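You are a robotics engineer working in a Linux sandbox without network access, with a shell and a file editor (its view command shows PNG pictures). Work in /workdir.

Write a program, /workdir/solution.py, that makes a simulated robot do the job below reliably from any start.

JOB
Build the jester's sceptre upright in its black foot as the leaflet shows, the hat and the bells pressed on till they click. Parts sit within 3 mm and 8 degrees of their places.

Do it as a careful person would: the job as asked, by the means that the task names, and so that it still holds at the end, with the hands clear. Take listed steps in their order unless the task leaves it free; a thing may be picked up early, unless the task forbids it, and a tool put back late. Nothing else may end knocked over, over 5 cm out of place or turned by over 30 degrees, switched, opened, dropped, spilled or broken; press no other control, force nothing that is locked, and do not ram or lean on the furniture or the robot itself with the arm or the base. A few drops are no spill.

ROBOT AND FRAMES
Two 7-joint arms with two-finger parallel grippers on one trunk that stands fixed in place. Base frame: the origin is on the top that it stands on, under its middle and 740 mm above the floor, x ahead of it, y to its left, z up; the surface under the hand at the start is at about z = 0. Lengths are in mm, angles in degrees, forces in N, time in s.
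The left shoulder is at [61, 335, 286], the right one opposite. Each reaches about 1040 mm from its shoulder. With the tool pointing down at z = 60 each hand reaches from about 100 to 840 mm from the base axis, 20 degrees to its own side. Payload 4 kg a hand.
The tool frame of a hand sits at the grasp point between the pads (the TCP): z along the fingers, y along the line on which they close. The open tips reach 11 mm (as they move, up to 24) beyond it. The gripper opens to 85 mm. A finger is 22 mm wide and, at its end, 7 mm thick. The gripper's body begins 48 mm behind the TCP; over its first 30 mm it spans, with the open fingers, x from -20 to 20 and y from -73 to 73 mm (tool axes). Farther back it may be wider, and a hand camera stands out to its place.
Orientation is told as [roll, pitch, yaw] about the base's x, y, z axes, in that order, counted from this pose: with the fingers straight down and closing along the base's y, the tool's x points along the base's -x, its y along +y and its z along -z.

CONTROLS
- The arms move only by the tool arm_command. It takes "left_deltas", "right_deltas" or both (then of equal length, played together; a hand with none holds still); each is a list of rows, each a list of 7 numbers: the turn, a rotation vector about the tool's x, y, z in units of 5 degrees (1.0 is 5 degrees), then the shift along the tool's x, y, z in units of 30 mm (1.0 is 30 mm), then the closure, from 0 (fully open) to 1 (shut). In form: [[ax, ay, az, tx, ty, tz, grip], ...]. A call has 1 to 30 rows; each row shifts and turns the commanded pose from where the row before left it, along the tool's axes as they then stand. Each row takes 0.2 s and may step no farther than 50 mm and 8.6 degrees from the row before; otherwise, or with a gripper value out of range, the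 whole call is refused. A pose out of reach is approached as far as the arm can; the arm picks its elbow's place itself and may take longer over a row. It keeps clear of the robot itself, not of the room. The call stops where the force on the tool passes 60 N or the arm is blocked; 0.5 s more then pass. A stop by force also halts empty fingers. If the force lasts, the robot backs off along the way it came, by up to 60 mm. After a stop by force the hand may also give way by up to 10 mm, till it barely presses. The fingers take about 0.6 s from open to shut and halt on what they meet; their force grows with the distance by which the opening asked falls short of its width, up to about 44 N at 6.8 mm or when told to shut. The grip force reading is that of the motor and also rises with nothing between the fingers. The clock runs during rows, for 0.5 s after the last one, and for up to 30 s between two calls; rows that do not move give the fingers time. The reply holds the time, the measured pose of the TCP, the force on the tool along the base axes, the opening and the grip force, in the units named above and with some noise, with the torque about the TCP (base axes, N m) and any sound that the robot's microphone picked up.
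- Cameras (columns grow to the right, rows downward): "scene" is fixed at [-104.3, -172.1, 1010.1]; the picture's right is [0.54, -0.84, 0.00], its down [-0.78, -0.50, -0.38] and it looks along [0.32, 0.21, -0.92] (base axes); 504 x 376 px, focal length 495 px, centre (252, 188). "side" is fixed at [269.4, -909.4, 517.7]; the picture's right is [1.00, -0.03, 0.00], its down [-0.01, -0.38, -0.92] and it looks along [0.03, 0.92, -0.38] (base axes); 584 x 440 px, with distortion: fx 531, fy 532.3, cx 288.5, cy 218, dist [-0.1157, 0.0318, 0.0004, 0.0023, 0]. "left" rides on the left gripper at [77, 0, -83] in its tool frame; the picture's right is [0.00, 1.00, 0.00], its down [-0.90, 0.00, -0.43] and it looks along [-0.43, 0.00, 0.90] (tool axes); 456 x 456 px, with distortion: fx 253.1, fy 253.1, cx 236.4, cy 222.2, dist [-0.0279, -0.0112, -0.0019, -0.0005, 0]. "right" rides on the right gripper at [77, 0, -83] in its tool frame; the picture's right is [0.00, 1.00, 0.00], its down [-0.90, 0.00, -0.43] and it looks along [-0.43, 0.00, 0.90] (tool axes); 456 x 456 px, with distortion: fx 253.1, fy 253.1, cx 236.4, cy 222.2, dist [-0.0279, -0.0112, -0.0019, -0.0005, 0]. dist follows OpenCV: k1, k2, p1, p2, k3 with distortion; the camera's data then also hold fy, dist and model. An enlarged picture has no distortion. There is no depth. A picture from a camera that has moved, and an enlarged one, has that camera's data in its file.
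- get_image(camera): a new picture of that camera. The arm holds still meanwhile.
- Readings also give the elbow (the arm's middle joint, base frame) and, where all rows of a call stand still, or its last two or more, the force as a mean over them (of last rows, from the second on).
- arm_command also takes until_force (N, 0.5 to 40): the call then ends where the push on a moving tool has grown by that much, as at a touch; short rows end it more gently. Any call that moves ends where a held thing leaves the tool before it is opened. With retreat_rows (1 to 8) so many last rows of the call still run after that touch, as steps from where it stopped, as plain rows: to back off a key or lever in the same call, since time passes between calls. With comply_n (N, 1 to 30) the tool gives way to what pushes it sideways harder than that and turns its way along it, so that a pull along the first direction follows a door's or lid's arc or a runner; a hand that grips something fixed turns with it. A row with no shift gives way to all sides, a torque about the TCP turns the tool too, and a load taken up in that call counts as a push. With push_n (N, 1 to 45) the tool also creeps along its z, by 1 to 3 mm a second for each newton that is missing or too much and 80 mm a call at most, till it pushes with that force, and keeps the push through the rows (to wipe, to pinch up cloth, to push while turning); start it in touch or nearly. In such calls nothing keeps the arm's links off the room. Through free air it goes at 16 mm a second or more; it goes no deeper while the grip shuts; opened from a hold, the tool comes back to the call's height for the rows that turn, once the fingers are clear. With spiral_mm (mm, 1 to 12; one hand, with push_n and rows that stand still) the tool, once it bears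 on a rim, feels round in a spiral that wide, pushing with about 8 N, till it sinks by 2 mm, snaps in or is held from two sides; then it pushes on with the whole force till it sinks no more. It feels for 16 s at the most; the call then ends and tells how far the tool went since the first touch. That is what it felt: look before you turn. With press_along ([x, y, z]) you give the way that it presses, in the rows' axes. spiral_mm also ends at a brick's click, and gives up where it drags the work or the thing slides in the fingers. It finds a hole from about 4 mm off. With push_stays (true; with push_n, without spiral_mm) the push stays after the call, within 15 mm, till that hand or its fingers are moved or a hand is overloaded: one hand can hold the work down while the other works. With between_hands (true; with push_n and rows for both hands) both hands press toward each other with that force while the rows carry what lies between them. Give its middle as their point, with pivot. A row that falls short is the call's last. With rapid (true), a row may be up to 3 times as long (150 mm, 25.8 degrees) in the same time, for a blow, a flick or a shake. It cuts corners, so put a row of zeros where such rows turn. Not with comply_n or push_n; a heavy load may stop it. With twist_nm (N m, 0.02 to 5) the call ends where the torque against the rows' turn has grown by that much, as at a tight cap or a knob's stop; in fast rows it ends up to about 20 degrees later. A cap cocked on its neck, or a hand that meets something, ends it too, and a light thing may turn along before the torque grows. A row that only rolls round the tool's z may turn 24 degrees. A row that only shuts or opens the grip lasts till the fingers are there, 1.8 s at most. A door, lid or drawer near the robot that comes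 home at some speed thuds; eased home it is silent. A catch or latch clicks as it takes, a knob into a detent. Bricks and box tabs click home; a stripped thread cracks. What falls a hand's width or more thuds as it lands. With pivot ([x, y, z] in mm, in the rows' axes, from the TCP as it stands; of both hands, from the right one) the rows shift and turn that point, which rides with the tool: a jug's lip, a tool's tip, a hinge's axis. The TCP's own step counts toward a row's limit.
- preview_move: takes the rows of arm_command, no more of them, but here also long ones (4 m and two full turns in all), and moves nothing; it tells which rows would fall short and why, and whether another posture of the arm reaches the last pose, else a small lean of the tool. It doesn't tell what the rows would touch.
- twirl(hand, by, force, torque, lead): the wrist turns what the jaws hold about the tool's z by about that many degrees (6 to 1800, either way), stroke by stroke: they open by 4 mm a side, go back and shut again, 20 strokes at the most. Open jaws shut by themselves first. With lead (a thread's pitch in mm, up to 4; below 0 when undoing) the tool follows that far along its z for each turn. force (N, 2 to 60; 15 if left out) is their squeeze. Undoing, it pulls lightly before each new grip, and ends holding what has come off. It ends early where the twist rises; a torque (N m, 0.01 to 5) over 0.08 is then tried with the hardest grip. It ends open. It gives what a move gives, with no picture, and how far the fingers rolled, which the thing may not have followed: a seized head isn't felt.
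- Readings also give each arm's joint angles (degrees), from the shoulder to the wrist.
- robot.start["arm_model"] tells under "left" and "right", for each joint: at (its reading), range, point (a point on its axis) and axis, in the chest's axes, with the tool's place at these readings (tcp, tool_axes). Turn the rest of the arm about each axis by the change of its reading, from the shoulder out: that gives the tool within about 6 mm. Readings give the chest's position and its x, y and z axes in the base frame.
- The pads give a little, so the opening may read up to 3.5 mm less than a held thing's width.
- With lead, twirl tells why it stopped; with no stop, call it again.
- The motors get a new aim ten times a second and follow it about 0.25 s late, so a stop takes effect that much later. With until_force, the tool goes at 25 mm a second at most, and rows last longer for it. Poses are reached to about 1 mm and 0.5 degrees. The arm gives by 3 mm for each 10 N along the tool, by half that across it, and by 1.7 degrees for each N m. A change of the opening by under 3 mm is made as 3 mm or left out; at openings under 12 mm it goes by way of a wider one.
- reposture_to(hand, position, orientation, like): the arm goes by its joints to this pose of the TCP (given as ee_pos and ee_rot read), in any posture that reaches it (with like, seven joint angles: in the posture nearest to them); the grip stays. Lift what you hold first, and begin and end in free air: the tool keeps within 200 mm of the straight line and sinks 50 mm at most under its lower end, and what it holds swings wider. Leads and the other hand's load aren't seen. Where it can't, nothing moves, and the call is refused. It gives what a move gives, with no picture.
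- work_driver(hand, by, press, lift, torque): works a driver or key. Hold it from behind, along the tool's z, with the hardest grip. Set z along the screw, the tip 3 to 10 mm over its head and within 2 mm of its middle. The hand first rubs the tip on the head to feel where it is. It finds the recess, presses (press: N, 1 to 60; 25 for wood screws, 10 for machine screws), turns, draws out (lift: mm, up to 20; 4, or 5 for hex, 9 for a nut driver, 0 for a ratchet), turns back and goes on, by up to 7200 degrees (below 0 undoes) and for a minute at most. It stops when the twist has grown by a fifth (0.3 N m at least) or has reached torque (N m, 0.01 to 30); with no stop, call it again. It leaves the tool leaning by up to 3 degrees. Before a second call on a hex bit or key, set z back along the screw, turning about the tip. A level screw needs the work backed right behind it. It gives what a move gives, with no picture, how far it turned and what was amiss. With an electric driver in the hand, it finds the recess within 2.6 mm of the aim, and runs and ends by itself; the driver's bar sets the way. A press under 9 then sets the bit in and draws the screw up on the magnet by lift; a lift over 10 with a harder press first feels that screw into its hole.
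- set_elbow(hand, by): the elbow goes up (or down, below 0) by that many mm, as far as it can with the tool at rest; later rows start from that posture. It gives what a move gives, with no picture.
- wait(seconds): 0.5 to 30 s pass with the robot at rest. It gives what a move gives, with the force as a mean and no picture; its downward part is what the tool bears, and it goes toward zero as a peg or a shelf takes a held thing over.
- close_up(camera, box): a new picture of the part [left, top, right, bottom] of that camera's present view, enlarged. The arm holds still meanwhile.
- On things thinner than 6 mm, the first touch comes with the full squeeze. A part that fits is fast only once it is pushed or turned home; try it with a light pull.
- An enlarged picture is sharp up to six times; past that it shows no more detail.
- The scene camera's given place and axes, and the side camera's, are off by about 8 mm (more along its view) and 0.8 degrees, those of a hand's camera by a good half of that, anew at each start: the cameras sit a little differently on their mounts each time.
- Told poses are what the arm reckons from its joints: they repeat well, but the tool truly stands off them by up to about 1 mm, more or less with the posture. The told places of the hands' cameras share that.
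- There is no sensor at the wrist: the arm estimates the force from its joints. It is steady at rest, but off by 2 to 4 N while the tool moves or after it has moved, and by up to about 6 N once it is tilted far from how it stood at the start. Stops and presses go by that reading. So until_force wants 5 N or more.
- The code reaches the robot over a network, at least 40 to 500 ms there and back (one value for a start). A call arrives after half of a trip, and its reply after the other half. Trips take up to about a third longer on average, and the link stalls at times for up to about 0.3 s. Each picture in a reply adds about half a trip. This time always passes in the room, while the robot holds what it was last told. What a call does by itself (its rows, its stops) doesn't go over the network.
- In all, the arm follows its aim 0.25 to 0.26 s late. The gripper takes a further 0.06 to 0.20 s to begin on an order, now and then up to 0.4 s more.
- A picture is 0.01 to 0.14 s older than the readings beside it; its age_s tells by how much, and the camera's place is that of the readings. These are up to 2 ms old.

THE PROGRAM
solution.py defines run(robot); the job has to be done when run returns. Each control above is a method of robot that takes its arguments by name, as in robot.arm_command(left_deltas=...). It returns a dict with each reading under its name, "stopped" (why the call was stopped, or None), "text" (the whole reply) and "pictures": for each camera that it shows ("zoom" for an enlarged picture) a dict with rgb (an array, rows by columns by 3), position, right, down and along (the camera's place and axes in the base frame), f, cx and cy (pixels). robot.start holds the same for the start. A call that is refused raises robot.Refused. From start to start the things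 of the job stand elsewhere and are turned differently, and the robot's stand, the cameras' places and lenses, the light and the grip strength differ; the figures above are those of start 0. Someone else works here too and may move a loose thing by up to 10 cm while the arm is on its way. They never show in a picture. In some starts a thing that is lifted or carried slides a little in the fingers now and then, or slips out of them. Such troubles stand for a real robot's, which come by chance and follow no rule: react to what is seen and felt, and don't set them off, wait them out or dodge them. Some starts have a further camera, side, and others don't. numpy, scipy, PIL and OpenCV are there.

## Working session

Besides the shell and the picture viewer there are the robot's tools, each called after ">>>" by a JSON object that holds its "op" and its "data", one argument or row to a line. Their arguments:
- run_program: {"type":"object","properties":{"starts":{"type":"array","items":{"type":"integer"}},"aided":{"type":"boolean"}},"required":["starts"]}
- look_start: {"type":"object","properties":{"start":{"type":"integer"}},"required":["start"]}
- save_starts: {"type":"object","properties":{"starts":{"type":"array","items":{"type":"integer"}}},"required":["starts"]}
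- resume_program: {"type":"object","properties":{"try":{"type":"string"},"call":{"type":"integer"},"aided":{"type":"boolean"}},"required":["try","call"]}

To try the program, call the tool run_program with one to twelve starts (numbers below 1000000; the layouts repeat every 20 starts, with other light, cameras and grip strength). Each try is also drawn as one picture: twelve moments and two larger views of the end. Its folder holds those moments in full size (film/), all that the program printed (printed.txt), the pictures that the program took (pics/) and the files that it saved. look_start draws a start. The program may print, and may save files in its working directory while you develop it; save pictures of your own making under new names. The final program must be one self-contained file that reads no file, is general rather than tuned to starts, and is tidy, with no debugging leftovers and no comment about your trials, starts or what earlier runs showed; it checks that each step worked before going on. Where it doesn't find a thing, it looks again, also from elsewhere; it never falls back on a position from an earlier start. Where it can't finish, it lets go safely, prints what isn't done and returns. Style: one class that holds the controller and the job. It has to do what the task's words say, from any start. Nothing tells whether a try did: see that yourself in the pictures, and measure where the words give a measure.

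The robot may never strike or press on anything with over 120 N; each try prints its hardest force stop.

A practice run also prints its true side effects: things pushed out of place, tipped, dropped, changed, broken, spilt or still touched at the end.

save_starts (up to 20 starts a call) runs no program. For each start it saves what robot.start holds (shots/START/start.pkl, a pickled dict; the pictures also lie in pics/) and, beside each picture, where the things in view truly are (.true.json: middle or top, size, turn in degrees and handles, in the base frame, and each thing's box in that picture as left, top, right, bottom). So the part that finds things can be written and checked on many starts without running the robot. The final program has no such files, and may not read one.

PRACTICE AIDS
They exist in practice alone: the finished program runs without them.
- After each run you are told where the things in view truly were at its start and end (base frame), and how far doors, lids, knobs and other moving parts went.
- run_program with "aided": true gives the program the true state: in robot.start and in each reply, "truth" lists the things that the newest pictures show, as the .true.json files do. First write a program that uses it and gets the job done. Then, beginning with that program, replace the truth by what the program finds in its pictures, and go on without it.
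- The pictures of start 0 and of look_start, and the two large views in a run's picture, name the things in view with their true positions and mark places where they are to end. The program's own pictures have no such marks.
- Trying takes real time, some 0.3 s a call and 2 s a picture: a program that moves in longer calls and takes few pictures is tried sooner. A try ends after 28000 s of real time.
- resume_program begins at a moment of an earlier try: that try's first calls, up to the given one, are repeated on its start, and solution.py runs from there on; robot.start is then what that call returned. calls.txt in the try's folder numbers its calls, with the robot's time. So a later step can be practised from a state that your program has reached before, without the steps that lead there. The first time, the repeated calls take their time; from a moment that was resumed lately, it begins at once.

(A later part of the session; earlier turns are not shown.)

```bash
cd /workdir && cat src/a_head.py src/b_shapes.py src/c_motion.py
```

```text
"""Builds the jester's sceptre in its foot.

Lengths are in mm and angles in degrees. Poses are 4 x 4 matrices in the base
frame. A part's frame sits at the middle of its underside with z along its hole
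and is unturned when the part stands as the leaflet shows it: the face toward
the robot, the purple horn to the left.
"""
from contextlib import suppress
from itertools import product
from types import SimpleNamespace

import cv2
import numpy as np
from scipy import ndimage, optimize
from scipy.spatial.transform import Rotation

HANDS = ("left", "right")
BEADS = ("green bead", "yellow bead", "red bead")
RUFFS = ("lilac ruff", "pink ruff")
BELLS = ("bell 1", "bell 2", "bell 3")
ROUND = (*BEADS, "head", *BELLS)
ORDER = ("stick", *BEADS, *RUFFS, "head", "hat", *BELLS)
UP = np.array([0.0, 0.0, 1.0])
DOWN = np.diag([-1.0, 1.0, -1.0, 1.0])

BOARD_TOP = 11.0
BOARD_HALF = np.array([120.0, 290.0])
OPEN = 85.0
PALM_DEPTH = 45.0
TRAVEL_HEIGHT = 325.0
READY = np.array([40.0, 15, 0, 95, 0, 70, 0])
ATTEMPTS = 6
HARDEST_PRESS = 50.0

# A tint is log(red / green) + i log(blue / green); a hue is its angle, tolerance and least strength.
WOOD = 0.21 - 0.27j
HUES = {"red": (0, 12, 0.5), "pink": (25, 13, 0.45), "purple": (60, 21, 0.3),
        "green": (212, 32, 0.3), "gold": (283, 16, 0.62)}


def frame(position=(0, 0, 0), turn=(0, 0, 0)):
    """The pose with this position and rotation vector."""
    pose = np.eye(4)
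    pose[:3, :3] = cv2.Rodrigues(np.radians(np.asarray(turn, float)))[0]
    pose[:3, 3] = position
    return pose


def upright(position=(0, 0, 0), yaw=0.0):
    return frame(position, (0, 0, yaw))


def moved(pose, shift):
    return frame(shift) @ pose


def turned(pose, turn, pivot):
    return frame(pivot, turn) @ moved(pose, -np.asarray(pivot))


def inverse(pose):
    return np.linalg.inv(pose)


def apply(pose, points):
    return np.asarray(points, float) @ pose[:3, :3].T + pose[:3, 3]


def turn_of(pose):
    return Rotation.from_matrix(pose[..., :3, :3]).as_rotvec(degrees=True)


def length(vectors):
    return np.linalg.norm(vectors, axis=-1)


def unit(vectors):
    return vectors / np.maximum(length(vectors), 1e-9)[..., None]


def wrap(angle, period=360.0):
    return (angle + period / 2) % period - period / 2


def heading(angle):
    """Level unit vectors at these bearings."""
    angle = np.radians(angle)
    return np.stack([np.cos(angle), np.sin(angle), np.zeros_like(angle)], -1)


def bearing(vector):
    return np.degrees(np.arctan2(vector[..., 1], vector[..., 0]))


def swing_to(axis):
    """The shortest turn that takes the vertical to this axis."""
    angle = np.degrees(np.arctan2(length(axis[:2]), axis[2]))
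    return heading(bearing(axis) + 90) * angle


def tilt_of(pose):
    return length(swing_to(pose[:3, 2]))


def yaw_of(pose):
    return bearing((frame(turn=-swing_to(pose[:3, 2])) @ pose)[:3, 0])


def finger_reach(gap):
    """How far the fingertips stand beyond the TCP at this opening."""
    return np.interp(gap, [0, 26, 44, 58, 72, OPEN], [24.7, 24.6, 22.9, 20.4, 16.4, 11.5])


def gripper_boxes(gap):
    """Boxes round the fingers, the body and the cameras: (low, high) in the tool frame."""
    tip, side = finger_reach(gap), gap / 2
    finger = [[(-11, side, tip - 7), (11, side + 7.5, tip)],
              [(-11, side, tip - 38), (11, side + 16, tip - 7)],
              [(-19, side, tip - 60), (19, side + 31, tip - 36)],
              [(-20, side, -90), (20, max(66, side + 31), tip - 58)]]
    mirrored = [[(a[0], -b[1], a[2]), (b[0], -a[1], b[2])] for a, b in finger]
    body = [[(-20, -45, -78), (20, 45, -48)], [(-42, -42, -300), (42, 42, -78)],
            [(40, -20, -130), (107, 20, -75)], [(0, -46, -168), (85, 46, -135)]]
    return np.array(finger + mirrored + body, float)


def ring(z, radius, y=0.0):
    """Points and tangents along a level circle."""
    angles = np.linspace(0, 360, int(np.clip(7 * radius, 24, 110)), endpoint=False)
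    return np.c_[radius * heading(angles) + (0, y, z), heading(angles + 90)]


def border(corners, z, count=10):
    """Points and tangents along a level polygon."""
    corners = np.c_[corners, np.full(len(corners), z)]
    sides = np.roll(corners, -1, 0) - corners
    return np.concatenate([np.c_[corners + share * sides, unit(sides)] for share in np.linspace(0.12, 0.88, count)])


def star(outer, inner):
    return (np.tile([outer, inner], 8)[:, None] * heading(np.arange(16) * 22.5))[:, :2]


def square(side):
    return np.array([(1, 1), (-1, 1), (-1, -1), (1, -1)]) * side / 2


def column(low, high, radius, top_radius=None, y=0.0):
    return np.array([0, y, low]), np.array([0, y, high]), radius, top_radius or radius


def ball_ring(count, radius, z, size):
    return [(*(radius * heading(angle) + z * UP), size) for angle in np.arange(count) * 360 / count]


def shape(middle, size, balls, edges, cones=(), globes=(), prisms=(), width=None):
    """A part as cones, cut globes and prisms with its sharp edges, and balls that enclose it."""
    return SimpleNamespace(middle=middle * UP, size=size, width=width, balls=np.array(balls, float),
                           edges=np.concatenate(edges), cones=cones, globes=globes, prisms=prisms)


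def ruff_shape(outer, inner):
    corners = star(outer, inner)
    return shape(3.5, 2 * outer, ball_ring(8, outer - 5, 3.5, 5) + ball_ring(6, inner - 7, 3.5, 7),
                 [border(corners, 7), border(corners, 0), ring(7, 4.3), ring(0, 4.3)],
                 prisms=[(corners, 0, 7)], width=2 * outer)


def mask_edges():
    """Points and tangents along the mask that is painted on the head."""
    around = heading(np.linspace(0, 360, 15))[:, :2]
    rim = np.concatenate([np.linspace(a, b, 12, endpoint=False) for a, b in zip(MASK, MASK[1:])])
    lines = []
    for curve, side in product((rim, (26, 9.5) + around * (11.5, 7), (26, 10) + around * (4.3, 5.5)), (-1, 1)):
        level, rise, _ = heading(curve[:, 1]).T[..., None]
        points = 21.8 * (level * heading(180 + side * curve[:, 0]) + rise * UP) + 19 * UP
        lines.append(np.c_[points, unit(np.gradient(points, axis=0))])
    return np.concatenate(lines)


def hat_shape():
    cones = [column(1, 14, 17.9), column(14, 18, 17.9, 14.9), column(14, 26, 10, 6.7), column(26, 39.3, 6.7, 4.2)]
    edges = [ring(0, 16.8), ring(1, 17.9), ring(14, 17.9), ring(18, 14.9), ring(0, 4.2)]
    balls = ball_ring(8, 10, 9, 9) + [(0, 0, 28, 8)]
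    for _, y, z in PEGS:
        cones += [column(z - 4.7, z, 4.9, y=y), column(z, z + 4.3, 2.2, y=y)]
        edges += [ring(z, 4.9, y), ring(z, 2.2, y), ring(z + 4.3, 2.2, y)]
        balls.append((0, y, z - 1, 7))
    for side in (-1, 1):
        spine = np.array([(7, 18.4, 9), (20, 26.1, 6.4), (38, 31.5, 4)]) * (side, 1, 1)
        cones += [(np.r_[0, a[:2]], np.r_[0, b[:2]], a[2], b[2]) for a, b in zip(spine, spine[1:])]
        balls += [(0, 17 * side, 24, 8), (0, 29 * side, 29, 7)]
    return shape(20, 96, balls, edges, cones, width=36)


def spot(colour, z, inner, outer):
    """Marks of a round patch: one ring that shows the colour and one round it that does not."""
    circle = heading(np.arange(0, 360, 30))
    return [(colour, 1, inner * circle + z * UP), (colour, -1, outer * circle + z * UP)]


MOUNT = frame((77, 0, -83.4), (0, -25.5, 0)) @ upright(yaw=90)
MASK = [(0, 17.5), (68, 31), (52, 0)]
PEGS = np.array([(0, 0, 44.0), (0, 40, 39.0), (0, -40, 39.0)])
PEG_LENGTH = 5.4
STICK_LENGTH = 204.0
FOOT_HEIGHT = 30.0
SOCKET_FLOOR = 10.0
SEATS = {"green bead": 90.0, "yellow bead": 105.6, "red bead": 121.4, "lilac ruff": 137.3,
         "pink ruff": 144.3, "head": 151.2, "hat": 191.0}
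TIP_EDGES = [ring(188, 4), ring(202.6, 3), ring(204.2, 2.05)]
TIP_CONES = [column(170, 188, 4), column(188, 202.6, 3)]
SHAPES = {
    "foot": shape(25, 104, ball_ring(24, 44, 8, 9) + ball_ring(12, 28, 12, 10) + [(0, 0, 14, 20)],
                  [border(square(12.5), 30, 30), ring(29.1, 19.7), ring(22.1, 22), ring(14.4, 51.9)],
                  [column(0, 14.4, 51.9), column(22.1, 29.1, 22, 19.7)]),
    "stand": shape(12, 50, ball_ring(8, 13, 12, 14), [border(square(36), 24)]),
    "stick": shape(102, 204, np.r_[np.linspace((0, 0, 7, 8), (0, 0, 85, 12), 10),
                                   np.linspace((0, 0, 95, 5), (0, 0, 200, 5), 16)],
                   [ring(20, 9), ring(90, 11), ring(90, 4), *TIP_EDGES],
                   [column(20, 85, 9), column(85, 90, 11), column(90, 170, 4), *TIP_CONES], width=8),
    "tip": shape(196, 40, [(0, 0, 196, 9)], TIP_EDGES, TIP_CONES),
    "handle": shape(150, 110, [(0, 0, 0, 9), (0, 0, 90, 11)], [ring(20, 9), ring(90, 11), ring(90, 4)],
                    [column(20, 85, 9), column(85, 90, 11), column(90, 140, 4)]),
    "tenon": shape(1, 40, [(0, 0, 0, 9)], [border(square(11.8), 1.2, 40)], [column(20, 40, 9)],
                   prisms=[(square(11.8), 1.2, 20)]),
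    "lilac ruff": ruff_shape(29.1, 19.2),
    "pink ruff": ruff_shape(23.1, 15.25),
    "head": shape(19, 44, [(0, 0, 19, 22)], [ring(38, 4.45), ring(0, 4.45), mask_edges()],
                  globes=[(19.1, 21.85, 0, 38)], width=44),
    "hat": hat_shape(),
    **dict.fromkeys(BEADS, shape(8, 26, [(0, 0, 8, 13)], [ring(z, r) for z in (0, 16) for r in (4.45, 10.25)],
                                 globes=[(8, 12.9, 0, 16)], width=26)),
    **dict.fromkeys(BELLS, shape(7, 17, [(0, 0, 7, 8.5)], [ring(0, 4.6), ring(0, 2.5), ring(6.15, 8.4), ring(7.35, 8.4)],
                                 globes=[(7, 8.4, 0, 16)], width=17)),
}
SHAPES.update({f"ball of {name}": shape(part.middle[2], part.size, part.balls, [np.empty((0, 6))],
                                        globes=[(*part.globes[0][:2], -99, 99)])
               for name, part in SHAPES.items() if name in ROUND})
MARKS = {
    "foot": [("black", 0.3, ring(18, 44)[::6, :3]), ("black", 0.1, ring(25, 20)[::12, :3]),
             ("wood", 0.6, ring(5, 66)[::5, :3])],
    "stick": spot("purple", 90, 8, 17),
    "lilac ruff": spot("purple", 7, 15, 35),
    "pink ruff": spot("pink", 7, 12, 29),
    "head": spot("white", 23, 14, 30),
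    "hat": [("gold", 0.25, ring(8, 12)[::7, :3]), ("gold", 0.15, np.linspace((0, 0, 28), (0, 0, 40), 5)),
            ("purple", 0.3, np.linspace((0, 18, 25), (0, 38, 32), 8)),
            ("green", 0.3, np.linspace((0, -18, 25), (0, -38, 32), 8))],
    "green bead": spot("green", 9, 10, 19),
    "red bead": spot("red", 9, 10, 19),
    "yellow bead": spot("gold", 9, 11, 19),
    **dict.fromkeys(BELLS, spot("gold", 8, 5, 12.5)),
}


def resting_poses(name):
    """The ways in which a part may rest over a point of the board."""
    if name == "hat":
        ways = np.eye(4), frame(22.2 * UP, (0, 113.5, 0)), frame(22.2 * UP, (0, -113.5, 0))
        return [[upright(yaw=yaw) @ way for yaw in range(0, 360, 8)] for way in ways]
    return [[frame((8 if name in RUFFS else 4 if name == "stick" else 0) * UP)]]


def is_inside(part, points):
    """Which points, in the part's frame, lie within its body."""
    inside, z = np.zeros(points.shape[:-1], bool), points[..., 2]
    for a, b, first, last in part.cones:
        along, height = (points - a) @ unit(b - a), length(b - a)
        aside = length(points - a - along[..., None] * unit(b - a))
        inside |= (along > 0.05) & (along < height - 0.05) & (aside < first + (last - first) * along / height - 0.1)
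    for middle, radius, low, high in part.globes:
        inside |= (length(points - middle * UP) < radius - 0.05) & (z > low + 0.05) & (z < high - 0.05)
    for corners, low, high in part.prisms:
        sector = ((bearing(points) - bearing(corners[0])) // (360 / len(corners))).astype(int) % len(corners)
        side, offset = (np.roll(corners, -1, 0) - corners)[sector], points[..., :2] - corners[sector]
        depth = (side[..., 0] * offset[..., 1] - side[..., 1] * offset[..., 0]) / length(side)
        inside |= (depth > 0.1) & (z > low + 0.05) & (z < high - 0.05)
    return inside


def outline(part, eye):
    """Points and tangents of the edges and contours seen from this place, in the part's frame."""
    lines = [part.edges]
    for a, b, first, last in part.cones:
        axis = unit(b - a)
        aside = eye - a - (eye - a) @ axis * axis
        facing = (first + (last - first) * (eye - a) @ axis / length(b - a)) / max(length(aside), 1e-6)
        for side in (-1, 1) if abs(facing) < 0.97 else ():
            out = facing * unit(aside) + side * np.sqrt(1 - facing ** 2) * np.cross(axis, unit(aside))
            start, run = a + first * out, b - a + (last - first) * out
            count = int(np.clip(length(np.cross(run, unit(eye - a))), 1, 20))
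            shares = (np.arange(count) + 0.5) / count
            lines.append(np.c_[start + np.outer(shares, run), np.tile(unit(run), (count, 1))])
    for middle, radius, low, high in part.globes:
        sight = eye - middle * UP
        forward = radius ** 2 / length(sight)
        circle, facing = ring(forward, np.sqrt(radius ** 2 - forward ** 2)), frame(middle * UP, swing_to(sight))
        circle = np.c_[apply(facing, circle[:, :3]), circle[:, 3:] @ facing[:3, :3].T]
        lines.append(circle[(circle[:, 2] > low) & (circle[:, 2] < high)])
    lines = np.concatenate(lines)
    steps = np.r_[0.7, 1.5, np.arange(2.5, part.size, 2.0)]
    rays = lines[:, None, :3] + steps[:, None] * unit(eye - lines[:, :3])[:, None]
    return lines[~is_inside(part, rays).any(1)]


class SceptreBuilder:
    """Drives both arms and their cameras through the leaflet's steps."""

    def __init__(self, robot):
        self.robot = robot
        self.reply = robot.start
        self.arms = robot.start["arm_model"]
        self.offset = {hand: np.zeros(3) for hand in HANDS}
        self.aim = {hand: self.tool(hand) for hand in HANDS}
        self.closure = dict.fromkeys(HANDS, 0.0)
        self.cameras = {name: self.view(name, robot.start["pictures"][name]) for name in HANDS}
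        self.correction = {name: np.eye(4) for name in self.cameras}
        self.calibrated = set()
        self.board = None
        self.places = {}
        self.built = []
        self.finished = []
        self.upset = set()
        self.held = None
        self.at_work = None
        self.clicked = False
        self.setbacks = {hand: [] for hand in HANDS}
        self.dice = np.random.default_rng(0)

    # ---- Readings and plain moves ----

    def tool(self, hand):
        """The measured pose of the TCP, reckoned as the hand's camera reckons its own."""
        turn = Rotation.from_euler("xyz", self.reply[hand + "_ee_rot"], degrees=True)
        return frame(self.reply[hand + "_ee_pos"] + self.offset[hand], turn.as_rotvec(degrees=True)) @ DOWN

    def gap(self, hand):
        return self.reply[hand + "_finger_gap"]

    def force(self, hand):
        return np.array(self.reply[hand + "_wrist_force"])

    def joints(self, hand):
        return np.array(self.reply[hand + "_joint angles"])

    def note(self, reply):
        """Keeps a reply's readings and any click that it reports."""
        self.reply = reply
< truncated lines 350-401 >
...def holds(self, hand):
        return self.held is not None and self.held.hand == hand

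    # ---- What the arms can reach and what they would touch ----

    def kinematics(self, hand, angles):
        """Tool poses, joint places and joint axes for rows of joint angles."""
        model = self.arms[hand]
        chain = np.tile(frame(self.reply["chest position"]), (len(angles), 1, 1))
        places, axes = [], []
        for point, axis, zero, angle in zip(model["point"], model["axis"], model["at"], angles.T):
            places.append(chain[:, :3, :3] @ point + chain[:, :3, 3])
            axes.append(chain[:, :3, :3] @ axis)
            link = np.tile(np.eye(4), (len(angles), 1, 1))
            link[:, :3, :3] = Rotation.from_rotvec(np.outer(angle - zero, axis), degrees=True).as_matrix()
            link[:, :3, 3] = point - link[:, :3, :3] @ point
            chain = chain @ link
        tool = frame(model["tcp"])
        tool[:3, :3] = np.transpose(model["tool_axes"])
        return chain @ tool, np.stack(places, 1), np.stack(axes, 1)

    def stand(self, hand):
        """Where the arm's first axis meets the table."""
        return np.array(self.arms[hand]["point"][0]) * (1, 1, 0)

    def to_polar(self, hand, pose):
        """A tool pose as radius and bearing from the arm's stand, height, swing and yaw."""
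        offset, flipped = pose[:3, 3] - self.stand(hand), pose @ DOWN
        return np.array([length(offset[:2]), bearing(offset), offset[2],
                         *swing_to(flipped[:3, 2])[:2], yaw_of(flipped)])

    def from_polar(self, hand, polar):
        poses = np.tile(np.eye(4), (len(polar), 1, 1))
        swing = Rotation.from_rotvec(polar[:, 3:] * (1, 1, 0), degrees=True)
        poses[:, :3, :3] = (swing * Rotation.from_rotvec(polar[:, 3:] * UP, degrees=True)).as_matrix()
        poses[:, :3, 3] = self.stand(hand) + polar[:, :1] * heading(polar[:, 1]) + polar[:, 2:3] * UP
        return poses @ DOWN

    def rehearse(self, hand, angles, paths, elbow_up=False):
        """Follows polar paths with the least joint motion, as the arm does, or with the elbow kept up.

        Gives each path's strain (0 is easy, over 100 is out of reach) and its joint places.
        """
        angles = np.tile(angles, (len(paths), 1))
        low, high = np.transpose(self.arms[hand]["range"])
        comfort = np.array([30, 20, 30, 8, 30, 20, 35])
        strain, trace = np.zeros(len(paths)), []
        for polar in np.swapaxes(paths, 0, 1):
            goal = self.from_polar(hand, polar)
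            for _ in range(3):
                pose, places, axes = self.kinematics(hand, angles)
                miss = np.c_[(goal - pose)[:, :3, 3] / 300, np.radians(turn_of(goal @ inverse(pose)))]
                moves = np.concatenate([np.cross(axes, pose[:, None, :3, 3] - places) / 300, axes], 2)
                moves[:, 2] *= not elbow_up
                weights = np.linalg.solve(np.swapaxes(moves, 1, 2) @ moves + 1e-3 * np.eye(6), miss[..., None])
                angles = angles + np.clip(np.degrees(moves @ weights)[..., 0], -25, 25)
            room = np.minimum(angles - low, high - angles)
            now = 60 * np.sum(np.maximum(1 - room / comfort, 0) ** 2, 1)
            now += 60 * np.maximum(1 - np.abs(angles[:, 5]) / 20, 0) + np.maximum(35 - angles[:, 3], 0)
            now += 0.7 * np.maximum(np.abs(angles[:, 2]) - 60, 0)
            strain = np.maximum(strain, now * min(len(trace) / 4, 1) ** 2
                                + 1000 * ((length(miss) > 0.02) | (room.min(1) < -0.5)))
            trace.append(places)
        return (strain + now) / 2, np.stack(trace, 1)

    def strain(self, hand, poses):
        """How hard each pose is to reach from the arm's usual posture, its links' room and setbacks counted."""
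        start = self.to_polar(hand, self.kinematics(hand, READY[None])[0][0])
        goals = np.array([self.to_polar(hand, pose) for pose in poses])
        goals[:, 5] = start[5] + wrap(goals[:, 5] - start[5])
        other_way = goals.copy()
        other_way[:, 5] -= 360 * np.sign(goals[:, 5] - start[5])
        shares = np.linspace(0, 1, 13)[1:, None]
        paths = start + shares * (np.r_[goals, other_way] - start)[:, None]
        strain, places = self.rehearse(hand, READY, paths, elbow_up=True)
        strain += 4 * np.maximum(30 - self.link_room(places[:, -1], self.obstacles(hand)), 0)
        strain = strain.reshape(2, -1).min(0)
        for failed in self.setbacks[hand]:
            strain += 50 * ((length((poses - failed)[:, :2, 3]) < 40) & (length(turn_of(poses @ inverse(failed))) < 25))
        return strain

    def obstacles(self, hand, ignore=()):
        """Balls (x, y, z, radius) round the parts, the camera pole and the other arm where it rests."""
        balls = [[(10, 0, 50, 65), (20, 0, 95, 55)], np.linspace((10, 0, 120, 35), (-120, 0, 600, 35), 14)]
        for name, pose in self.places.items():
            if name not in ignore and not (self.held and self.held.name == name):
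                balls.append(self.balls(name, pose))
        other = HANDS[hand == "left"]
        tool, places, _ = self.kinematics(other, self.joints(other)[None])
        corners = [self.stand(other), *places[0, [1, 3, 5]], apply(tool[0], (0, 0, -50))]
        if self.at_work != other:
            balls += [np.linspace([*a, 55], [*b, 55], 10) for a, b in zip(corners, corners[1:])]
        balls.append(np.linspace([*self.stand(hand), 50], [*self.stand(hand) + 300 * UP, 55], 8))
        return np.concatenate(balls)

    def balls(self, name, pose):
        balls = SHAPES[name].balls
        return np.c_[apply(pose, balls[:, :3]), balls[:, 3]]

    def surroundings_room(self, points):
        """Distance from the leaflet leaning behind the board and from what stands beside it.

        Until the board is found, the hands keep high and near.
        """
        if self.board is None:
            return np.minimum(points[..., 2] - 240, 570 - points[..., 0])
        x, y, z = np.moveaxis(points - self.board, -1, 0)
        behind = np.minimum((BOARD_HALF[0] + 20 + 0.67 * z - x) * 0.83, BOARD_HALF[0] + 235 - x)
        beside = np.maximum(BOARD_HALF[1] + 40 - np.abs(y), z - np.where(x > 90, 115, 50))
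        return np.minimum(behind, beside)

    def link_room(self, places, balls):
        """Free room round the forearm and wrist, for rows of joint places."""
        points = np.concatenate([np.linspace(places[:, 3], places[:, 5], 8, axis=1),
                                 np.linspace(places[:, 5], places[:, 6], 5, axis=1)], 1)
        room = (length(points[:, :, None] - balls[:, :3]) - balls[:, 3]).min(2)
        return np.minimum(room, np.minimum(self.surroundings_room(points), points[..., 2])).min(1) - 48

    def hand_room(self, pose, gap, balls):
        """Free room round the gripper; its bulky parts count as 4 mm larger."""
        boxes = gripper_boxes(gap)
        local = apply(inverse(pose), balls[:, :3])[:, None]
        outside = np.maximum(boxes[:, 0] - local, local - boxes[:, 1])
        room = length(np.maximum(outside, 0)) + np.minimum(outside.max(2), 0) - balls[:, 3:]
        picks = np.indices((2, 2, 2)).reshape(3, -1).T
        corners = apply(pose, boxes[:, picks, np.arange(3)])
        bulky = boxes[:, 1, 0] > 11
        return min((room - 4 * bulky).min(), self.surroundings_room(corners).min(),
                   corners[bulky, :, 2].min() - BOARD_TOP)

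    def room(self, hand, pose, balls):
        """Free room round the gripper as it is now and round the part that it carries."""
        room = self.hand_room(pose, self.gap(hand), balls)
        if self.holds(hand):
            load = self.balls(self.held.name, pose @ self.held.grasp)[:, None]
            room = min(room, (length(load[..., :3] - balls[:, :3]) - load[..., 3] - balls[:, 3]).min(),
                       self.surroundings_room(load[..., :3]).min() - 10, load[..., 2].min() - BOARD_TOP)
        return room

    def easiest(self, hand, poses, costs, least_room=8.0, ignore=()):
        """The pose with the least cost, strain and want of room."""
        poses, costs, balls = np.array(poses), np.array(costs, float), self.obstacles(hand, ignore)
        best, lowest = None, 250.0
        for batch in np.array_split(np.argsort(costs), len(costs) // 48 + 1):
            if len(batch) == 0 or costs[batch[0]] > lowest:
                break
            room = np.array([self.room(hand, pose, balls) for pose in poses[batch]])
            total = costs[batch] + self.strain(hand, poses[batch]) + np.maximum(20 - room, 0)
            total[room < least_room] = np.inf
            if total.min() < lowest:
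                best, lowest = poses[batch[total.argmin()]], total.min()
        if best is None:
            raise RuntimeError(f"the {hand} hand has no room there")
        return best

    # ---- Moves through free air ----

    def routes(self, hand, goal, scatter):
        """Polar paths to a pose, turning either way round: direct, or over the top by scattered corners."""
        start, end = self.to_polar(hand, self.aim[hand]), self.to_polar(hand, goal)
        near = start[5] + wrap(end[5] - start[5])
        routes = []
        for end[5] in (near, near - 360 * np.sign(near - start[5])):
            routes.append(np.array([start, end]))
            for height in np.unique(np.maximum([0, 170, TRAVEL_HEIGHT, TRAVEL_HEIGHT + 60], max(start[2], end[2]))):
                reach = np.sqrt(max(705 ** 2 - (height + 25) ** 2, 400 ** 2))
                first, last = (np.r_[min(polar[0], reach), polar[1], height, polar[3:]] for polar in (start, end))
                half = (first + last) / 2
                for middle in (half, np.r_[330, half[1:]], np.r_[330, first[1:]], np.r_[330, last[1:]],
                               np.r_[first[:3], last[3:]], np.r_[last[:3], first[3:]],
                               np.r_[last[:3], 0, 0, last[5]], np.r_[first[:3], 0, 0, first[5]]):
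                    shake = scatter * self.dice.normal(0, (50, 7, 30, 5, 5, 20), (3, 6))
                    routes.append(np.array([start, *(shake + [first, middle, last]), end]))
        return [self.pace(route) for route in routes]

    @staticmethod
    def pace(corners):
        """Splits a polar route into rows that start and end gently."""
        path = []
        for a, b in zip(corners, corners[1:]):
            change = b - a
            way = length(change[:3] * (1, np.radians(max(a[0], b[0])), 1))
            rows = max(way / 42, (length(change[3:5]) + abs(change[5])) / 8)
            if rows > 1e-3:
                speeds = np.r_[0.4, np.ones(int(np.ceil(max(rows - 0.8, 0)))), 0.4]
                path.extend(a + np.outer(np.cumsum(speeds) / speeds.sum(), change))
        return np.array(path + [corners[-1]])

    def find_route(self, hand, goal):
        """A short, easy route that keeps clear of everything, as poses; None if there is none."""
        balls, start = self.obstacles(hand), self.to_polar(hand, self.aim[hand])
        ends = [(pose[:2, 3], self.room(hand, pose, balls) - 1.5) for pose in (self.aim[hand], goal)]
        best, lowest = None, 300.0
        for scatter in (0, 0.5, 1, 1, 1.5):
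            paths = self.routes(hand, goal, scatter)
            coarse = np.array([path[np.linspace(0, len(path) - 1, 30).round().astype(int)] for path in paths])
            strain, places = self.rehearse(hand, self.joints(hand), coarse)
            costs = strain + [len(path) for path in paths]
            for index in np.argsort(costs, kind="stable"):
                if costs[index] >= lowest:
                    break
                links = self.link_room(places[index], balls)
                cost = costs[index] + 3 * max(min(25, links[0], links[-1]) - links.min(), 0) + max(20 - links[-1], 0)
                if cost >= lowest or links.min() < min(5, links[0] - 1) or strain[index] > 100:
                    continue
                path = np.repeat(np.r_[[start], paths[index]], 2, 0)
                squeeze = 0.0
                for pose in self.from_polar(hand, (path[2:] + path[1:-1]) / 2):
                    room = self.room(hand, pose, balls)
                    wanted = min(16, *(free + 0.03 * length(pose[:2, 3] - end) for end, free in ends))
                    squeeze = max(squeeze, 8 * (wanted - room) if room >= min(wanted, 5) else np.inf)
                    if cost + squeeze >= lowest:
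                        break
                else:
                    if self.previewed(hand, self.from_polar(hand, coarse[index])):
                        best, lowest = list(self.from_polar(hand, paths[index])), cost + squeeze
            if best is not None and lowest < len(best) + strain.min() + 25:
                break
        return best

    def previewed(self, hand, poses):
        """Whether the robot itself expects to reach all these poses."""
        return "short" not in self.robot.preview_move(**{hand + "_deltas": self.rows(hand, poses)})["text"]

    def travel(self, hand, goal):
        """Takes the tool to a pose in free air, the other arm out of the way and the elbow up."""
        other = HANDS[hand == "left"]
        if self.at_work == other:
            self.park(other)
        poses = self.find_route(hand, goal) if abs(self.joints(hand)[2]) < 75 else None
        if poses is None:
            self.park(hand)
            poses = self.find_route(hand, goal)
        self.at_work = hand
        if poses is None or not self.play(hand, poses):
            self.setbacks[hand].append(goal)
            raise RuntimeError(f"the {hand} hand " + ("was stopped on its way" if poses else "finds no clear way"))
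        if abs(np.prod(np.sin(np.radians(self.joints(hand)[1:3])))) > 0.2:
            self.note(self.robot.set_elbow(hand=hand, by=200))
            self.aim[hand] = self.tool(hand)

    def park(self, hand):
        """Swings the arm out to its own side and restores its usual posture there."""
        side = 1 if hand == "left" else -1
        yaw = yaw_of(self.aim[hand] @ DOWN) - bearing(self.aim[hand][:3, 3] - self.stand(hand))
        for out, turn in product((55, 25, 0), (np.clip(yaw % 360, 70, 290), 180)):
            polar = np.array([[370, angle * side, TRAVEL_HEIGHT + 30, 0, 0, angle * side + turn] for angle in (out, 55)])
            reached, home = self.from_polar(hand, polar)
            poses = self.find_route(hand, reached)
            if poses is not None:
                break
        if poses is None or not self.play(hand, poses):
            raise RuntimeError(f"the {hand} hand cannot draw back")
        self.at_work = None
        posture = np.array([-55.0, 10, 0, 90, 0, 80, side * (180 - turn)])
        if np.abs(self.joints(hand) - posture).max() > 25:
            self.note(self.robot.reposture_to(hand=hand, position=home[:3, 3].tolist(), like=posture.tolist(),
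                                              orientation=[0.0, 0.0, float(wrap(polar[1, 5]))]))
            self.aim[hand] = self.tool(hand)
```

```bash
cd /workdir && sed -n 1,80p src/c_motion.py; cat src/d_vision.py
```

```text
    # ---- Readings and plain moves ----

    def tool(self, hand):
        """The measured pose of the TCP, reckoned as the hand's camera reckons its own."""
        turn = Rotation.from_euler("xyz", self.reply[hand + "_ee_rot"], degrees=True)
        return frame(self.reply[hand + "_ee_pos"] + self.offset[hand], turn.as_rotvec(degrees=True)) @ DOWN

    def gap(self, hand):
        return self.reply[hand + "_finger_gap"]

    def force(self, hand):
        return np.array(self.reply[hand + "_wrist_force"])

    def joints(self, hand):
        return np.array(self.reply[hand + "_joint angles"])

    def note(self, reply):
        """Keeps a reply's readings and any click that it reports."""
        self.reply = reply
        for line in reply["text"].splitlines():
            if line.startswith("heard") and ("snap" in line or "click" in line):
                self.clicked = True

    def rows(self, hand, poses):
        steps = [inverse(a) @ b for a, b in zip([self.aim[hand], *poses], poses)]
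        return [[*map(float, turn_of(step) / 5), *map(float, step[:3, 3] / 30), self.closure[hand]]
                for step in steps]

    def play(self, hand, poses, **options):
        """Takes the tool through closely spaced poses; False if it was stopped on the way."""
        for first in range(0, len(poses), 30):
            batch = poses[first:first + 30]
            self.note(self.robot.arm_command(**{hand + "_deltas": self.rows(hand, batch)}, **options))
            stopped = bool(self.reply["stopped"]) or "out of reach" in self.reply["text"]
            miss = inverse(batch[-1]) @ self.tool(hand)
            astray = length(miss[:3, 3]) > 1.8 or length(turn_of(miss)) > 0.9
            self.aim[hand] = self.tool(hand) if stopped or astray else batch[-1]
            if stopped:
                return False
        return True

    def slide(self, hand, goal, step=15.0, **options):
        """Moves straight to a pose; False if it was stopped on the way."""
        start = self.aim[hand]
        change = inverse(start) @ goal
        shift, turn = change[:3, 3], turn_of(change)
        count = int(max(length(shift) / step, length(turn) / 6)) + 1
        poses = [start @ frame(shift * share, turn * share) for share in np.arange(1, count + 1) / count]
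        return self.play(hand, poses + [goal], **options)

    def settle(self, hand, goal, within=0.35):
        """Works the measured pose close to the goal against the joints' friction."""
        for _ in range(6):
            now = self.tool(hand)
            shift, turn = goal[:3, 3] - now[:3, 3], turn_of(goal @ inverse(now))
            point = self.held.grasp[:3, 3] if self.holds(hand) else (0, 0, 20)
            miss = (apply(goal, point) - apply(now, point)) * (1, 1, 0.5)
            if length(miss) < within and length(turn) < 0.6:
                break
            turn = turn * 0.6 * (length(turn) > 0.3)
            shift = apply(goal, point) - apply(turned(now, turn, now[:3, 3]), point)
            self.slide(hand, moved(turned(self.aim[hand], turn, now[:3, 3]), 0.7 * shift))
        self.aim[hand] = goal

    def set_jaws(self, hand, gap):
        closure = float(np.clip(1 - gap / OPEN, 0, 1))
        if abs(closure - self.closure[hand]) > 0.005:
            self.closure[hand] = closure
            self.play(hand, [self.aim[hand]] * 2)

    def holds(self, hand):
        return self.held is not None and self.held.hand == hand

    # ---- What the arms can reach and what they would touch ----

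    def kinematics(self, hand, angles):
        """Tool poses, joint places and joint axes for rows of joint angles."""
        model = self.arms[hand]
        chain = np.tile(frame(self.reply["chest position"]), (len(angles), 1, 1))
        places, axes = [], []
    # ---- Pictures ----

    def view(self, camera, picture):
        """A picture with its camera's told pose and lens, and the tool's pose at that moment."""
        pose = frame(picture["position"])
        axes = np.transpose([picture[key] for key in ("right", "down", "along")])
        pose[:3, :3] = Rotation.from_matrix(axes).as_matrix()
        tool = pose @ inverse(MOUNT)
        change = (tool - self.tool(camera))[:3, 3]
        self.offset[camera] += change
        self.aim[camera] = moved(self.aim[camera], change)
        return SimpleNamespace(
            camera=camera, rgb=picture["rgb"], pose=pose, tool=tool, gap=self.gap(camera), slopes=None, colours=None,
            focal=np.array([picture["f"], picture.get("fy", picture["f"])]),
            centre=np.array([picture["cx"], picture["cy"]]) - 0.5,
            lens=np.array(picture.get("dist", np.zeros(5))), size=np.array(picture["rgb"].shape[1::-1]))

    def eye(self, view):
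        """The camera's pose as calibrated."""
        return view.pose @ self.correction[view.camera]

    def project(self, view, points, eye=None):
        local = apply(inverse(self.eye(view) if eye is None else eye), points)
        x, y = np.moveaxis(np.clip(local[..., :2] / np.maximum(local[..., 2:], 1), -1.3, 1.3), -1, 0)
        k1, k2, p1, p2, k3 = view.lens
        r2 = x * x + y * y
        radial = 1 + r2 * (k1 + r2 * (k2 + r2 * k3))
        return np.stack([x * radial + 2 * p1 * x * y + p2 * (r2 + 2 * x * x),
                         y * radial + 2 * p2 * x * y + p1 * (r2 + 2 * y * y)], -1) * view.focal + view.centre

    def in_sight(self, view, points, margin=3):
        """Which points are in the picture and not behind the camera's own gripper."""
        pixels = self.project(view, points)
        seen = np.all((pixels > margin) & (pixels < view.size - 1 - margin), -1)
        origin = apply(inverse(view.tool), self.eye(view)[:3, 3])
        rays = apply(inverse(view.tool), points) - origin + 1e-9
        for low, high in gripper_boxes(view.gap)[:9]:
            a, b = (low - 0.5 - origin) / rays, (high + 0.5 - origin) / rays
            enter, leave = np.minimum(a, b).max(-1), np.maximum(a, b).min(-1)
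            seen &= (enter > leave) | (enter > 1) | (leave < 0)
        return seen

    def picture(self, camera):
        picture = self.robot.get_image(camera=camera)["pictures"][camera]
        return self.view(camera, picture)

    def close_up(self, camera, points, margin):
        """An enlarged picture of these points with so many mm round them."""
        whole, points = self.cameras[camera], np.atleast_2d(points)
        eye = self.tool(camera) @ MOUNT @ self.correction[camera]
        pixels = self.project(whole, points, eye)
        half = np.ptp(pixels, axis=0).max() / 2 + margin * whole.focal[0] / apply(inverse(eye), points)[:, 2].min()
        half = np.clip(half, whole.size.min() / 12, whole.size.min() / 2 - 1)
        middle = np.clip((pixels.min(0) + pixels.max(0)) / 2, half, whole.size - half)
        reply = self.robot.close_up(camera=camera, box=[int(v) for v in (*(middle - half), *(middle + half))])
        return self.view(camera, reply["pictures"]["zoom"])

    def picture_of(self, camera, name, pose, margin=12):
        balls = self.balls(name, pose)
        return self.close_up(camera, balls[:, :3], balls[:, 3].max() + margin)

    def look_at(self, hand, point, away, span=25.0, like=None):
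        """Brings a hand's camera about so far away from a point, to see it and a span round it."""
        eye, mount = point + away, MOUNT @ self.correction[hand]
        limit = np.tan(np.radians(40) - np.arctan(span / length(away)))
        start = yaw_of((self.aim[hand] if like is None else like) @ DOWN)
        sideways = heading(bearing(eye - self.stand(hand)) - 90)
        shifts = [np.zeros(3), 70 * UP, *(way * heading(angle) + rise * UP for angle in range(0, 360, 60)
                                          for way, rise in ((35, 0), (75, 0), (75, 90)))]
        poses, costs = [], []
        for lean, turn in product((0, 15, -15), range(-180, 180, 15)):
            pose = frame(turn=lean * sideways) @ upright(yaw=start + turn) @ DOWN
            camera = pose @ mount
            for shift in shifts:
                x, y, z = (point - eye - shift) @ camera[:3, :3]
                if abs(x) < limit * z and -limit * z < y < 0.06 * z:
                    poses.append(moved(pose, eye + shift - camera[:3, 3]))
                    costs.append(abs(turn) / 10 + abs(lean) * 2 + length(shift))
        self.travel(hand, self.easiest(hand, poses, costs))

    # ---- Fitting a part's outline to pictures ----

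    @staticmethod
    def slopes(view):
        """The picture's colour gradients as a structure tensor (xx, yy, xy)."""
        if view.slopes is None:
            rgb = view.rgb.astype(np.float32)
            lab = cv2.cvtColor(rgb / max(np.percentile(rgb, 97) * 1.3, 150, rgb.max()), cv2.COLOR_RGB2Lab)
            lab = cv2.GaussianBlur(lab * np.float32([1, 1.6, 1.6]), (0, 0), 1.1)
            dx, dy = (cv2.Sobel(lab, cv2.CV_32F, 1 - k, k, scale=1 / 8) for k in (0, 1))
            view.slopes = np.dstack([(dx * dx).sum(2), (dy * dy).sum(2), (dx * dy).sum(2)])
        return view.slopes

    def trace(self, view, name, pose):
        """The part's visible outline: points in its own frame, their pixels and the normals there."""
        lines = outline(SHAPES[name], apply(inverse(pose), self.eye(view)[:3, 3]))
        lines = lines[self.in_sight(view, apply(pose, lines[:, :3]))]
        pixels = self.project(view, apply(pose, lines[:, :3]))
        along = unit(self.project(view, apply(pose, lines[:, :3] + 0.1 * lines[:, 3:])) - pixels)
        return lines[:, :3], pixels, along[:, ::-1] * (1, -1)

    def agreement(self, view, pixels, normals):
        """How well the picture's edges at these pixels run across the normals, from -1 to 1."""
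        xx, yy, xy = np.moveaxis(cv2.GaussianBlur(self.slopes(view), (0, 0), 1.0), 2, 0)
        grain = cv2.GaussianBlur(np.dstack([xx - yy, 2 * xy]) / (xx + yy + 1.0)[..., None], (0, 0), 1.5)
        found = cv2.remap(grain, np.float32(pixels), None, cv2.INTER_NEAREST)
        nx, ny = np.moveaxis(normals, -1, 0)
        return found[..., 0] * (nx * nx - ny * ny) + found[..., 1] * 2 * nx * ny

    def best_shift(self, view, pixels, normals, reach):
        """The shift in pixels that lays an outline on the most edges that run its way."""
        steps = np.arange(-int(reach / 2), int(reach / 2) + 1) * 2
        shifts = np.stack(np.meshgrid(steps, steps), -1).reshape(-1, 2)
        scores = self.agreement(view, shifts[:, None] + pixels, normals).sum(1)
        return shifts[np.argmax(scores * (1 - 0.1 * (length(shifts) / reach) ** 2))]

    def nearest_edges(self, view, pixels, normals, reach):
        """How far along its normal each outline point finds an edge, and how clear that is (0 to 1)."""
        steps = np.arange(-reach - 1, reach + 2)
        spots = np.float32(pixels[:, None] + steps[:, None] * normals[:, None])
        xx, yy, xy = np.moveaxis(cv2.remap(self.slopes(view), spots, None, cv2.INTER_LINEAR), 2, 0)
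        nx, ny = normals.T[..., None]
        across = nx * nx * xx + ny * ny * yy + 2 * nx * ny * xy
        strength = np.sqrt(np.maximum(across - 2 * (xx + yy - across), 0))
        before, here, after = strength[:, :-2], strength[:, 1:-1], strength[:, 2:]
        clarity = here ** 2 / (here ** 2 + 1.0) * (here > before) * (here >= after)
        offset = steps[1:-1] + 0.5 * (after - before) / np.maximum(2 * here - before - after, 1e-6)
        best = np.argmax(clarity * np.exp(-0.5 * (steps[1:-1] / reach) ** 2), 1)
        pick = np.arange(len(pixels)), best
        return np.clip(offset[pick], -reach, reach), clarity[pick]

    def align(self, name, pose, views, play, slack=8.0, axes=np.eye(3)):
        """Fits a part's pose to its edges in the views; gives it with the share of its outline found.

        play is how far the pose may be off along and about the three axes, slack how far to search.
        """
        start, middle = pose, apply(pose, SHAPES[name].middle)
        spread, state, score = np.maximum(play, 1e-4), np.zeros(6), 0.0

        def unpack(values):
            shift, turn = np.reshape(values * spread, (2, 3)) @ axes.T
            return moved(turned(start, turn, middle), shift)

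        def misses(values):
            placed = unpack(values)
            return np.concatenate([((self.project(view, apply(placed, points)) - goals) * normals).sum(1)
                                   for view, points, goals, normals, _ in matches])

        for reach in (0, 10, 6, 4, 3, 2):
            matches = []
            for view in views:
                points, pixels, normals = self.trace(view, name, pose)
                if len(points) < 10:
                    continue
                if reach:
                    offsets, clarity = self.nearest_edges(view, pixels, normals, reach)
                    goals = pixels + offsets[:, None] * normals
                else:
                    scale = view.focal[0] / length(middle - self.eye(view)[:3, 3])
                    goals = pixels + self.best_shift(view, pixels, normals, np.clip(slack * scale, 2, 120))
                    clarity = np.ones(len(points))
                matches.append((view, points, goals, normals, clarity))
            if not matches:
                return start, 0.0
            clarity = np.concatenate([match[4] for match in matches])
            for _ in range(4):
                miss = misses(state)
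                slope = np.transpose([(misses(state + nudge) - miss) / nudge.max() for nudge in np.diag(0.01 / spread)])
                weight = 0.2 * clarity / (1 + (miss / (0.4 * reach or 100)) ** 2) ** 2 / (reach or 20)
                state -= np.linalg.solve(slope.T * weight @ slope + np.eye(6), slope.T @ (weight * miss) + state)
            score = np.mean((clarity > 0.25) & (np.abs(misses(state)) < 1.3))
            pose = unpack(state)
        return pose, score

    def align_turned(self, name, pose, turns, *fit):
        """The best of several fits, begun with the part turned about its hole by each of these angles."""
        fits = [self.align(name, pose @ upright(yaw=turn), *fit) for turn in turns]
        return fits[np.argmax([score - abs(turn) / 1000 for (_, score), turn in zip(fits, turns)])]

    def calibrate(self, hand):
        """Finds how the hand's camera really sits, and the foot's place, from views round the foot."""
        socket, sightings = frame(FOOT_HEIGHT * UP), []
        middle = (self.places["foot"] @ socket)[:3, 3]
        for turn, aside, height in ((90, 0, 270), (90, 70, 155), (180, 0, 155), (270, 70, 155), (270, 0, 270)):
            yaw = bearing(middle - self.stand(hand)) + turn
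            self.look_at(hand, middle, height * UP - aside * heading(yaw), like=upright(yaw=yaw) @ DOWN)
            view = self.picture_of(hand, "foot", self.places["foot"], 6)
            pose, score = self.align("foot", self.places["foot"], [view], (9, 9, 5, 0.5, 0.5, 3), 22)
            if score > 0.5:
                sightings.append((view.pose, inverse(self.eye(view)) @ pose @ socket))
        if len(sightings) < 3:
            raise RuntimeError(f"the {hand} camera does not see the foot")

        def unpack(values):
            return frame(values[:3], values[3:6]), upright((*values[6:8], BOARD_TOP), values[8])

        def misses(values):
            correction, foot = unpack(values)
            errors = np.array([inverse(foot @ socket) @ camera @ correction @ seen for camera, seen in sightings])
            return np.r_[(errors[:, :3, 3] / (0.4, 0.4, 0.7)).ravel(), (turn_of(errors) / (1, 1, 0.3)).ravel(),
                         values[:3] / 5, values[3:6] / 0.3]

        best = optimize.least_squares(misses, np.r_[np.zeros(6), self.places["foot"][:2, 3], 0], loss="soft_l1")
        self.correction[hand], self.places["foot"] = unpack(best.x)
        self.calibrated.add(hand)
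```

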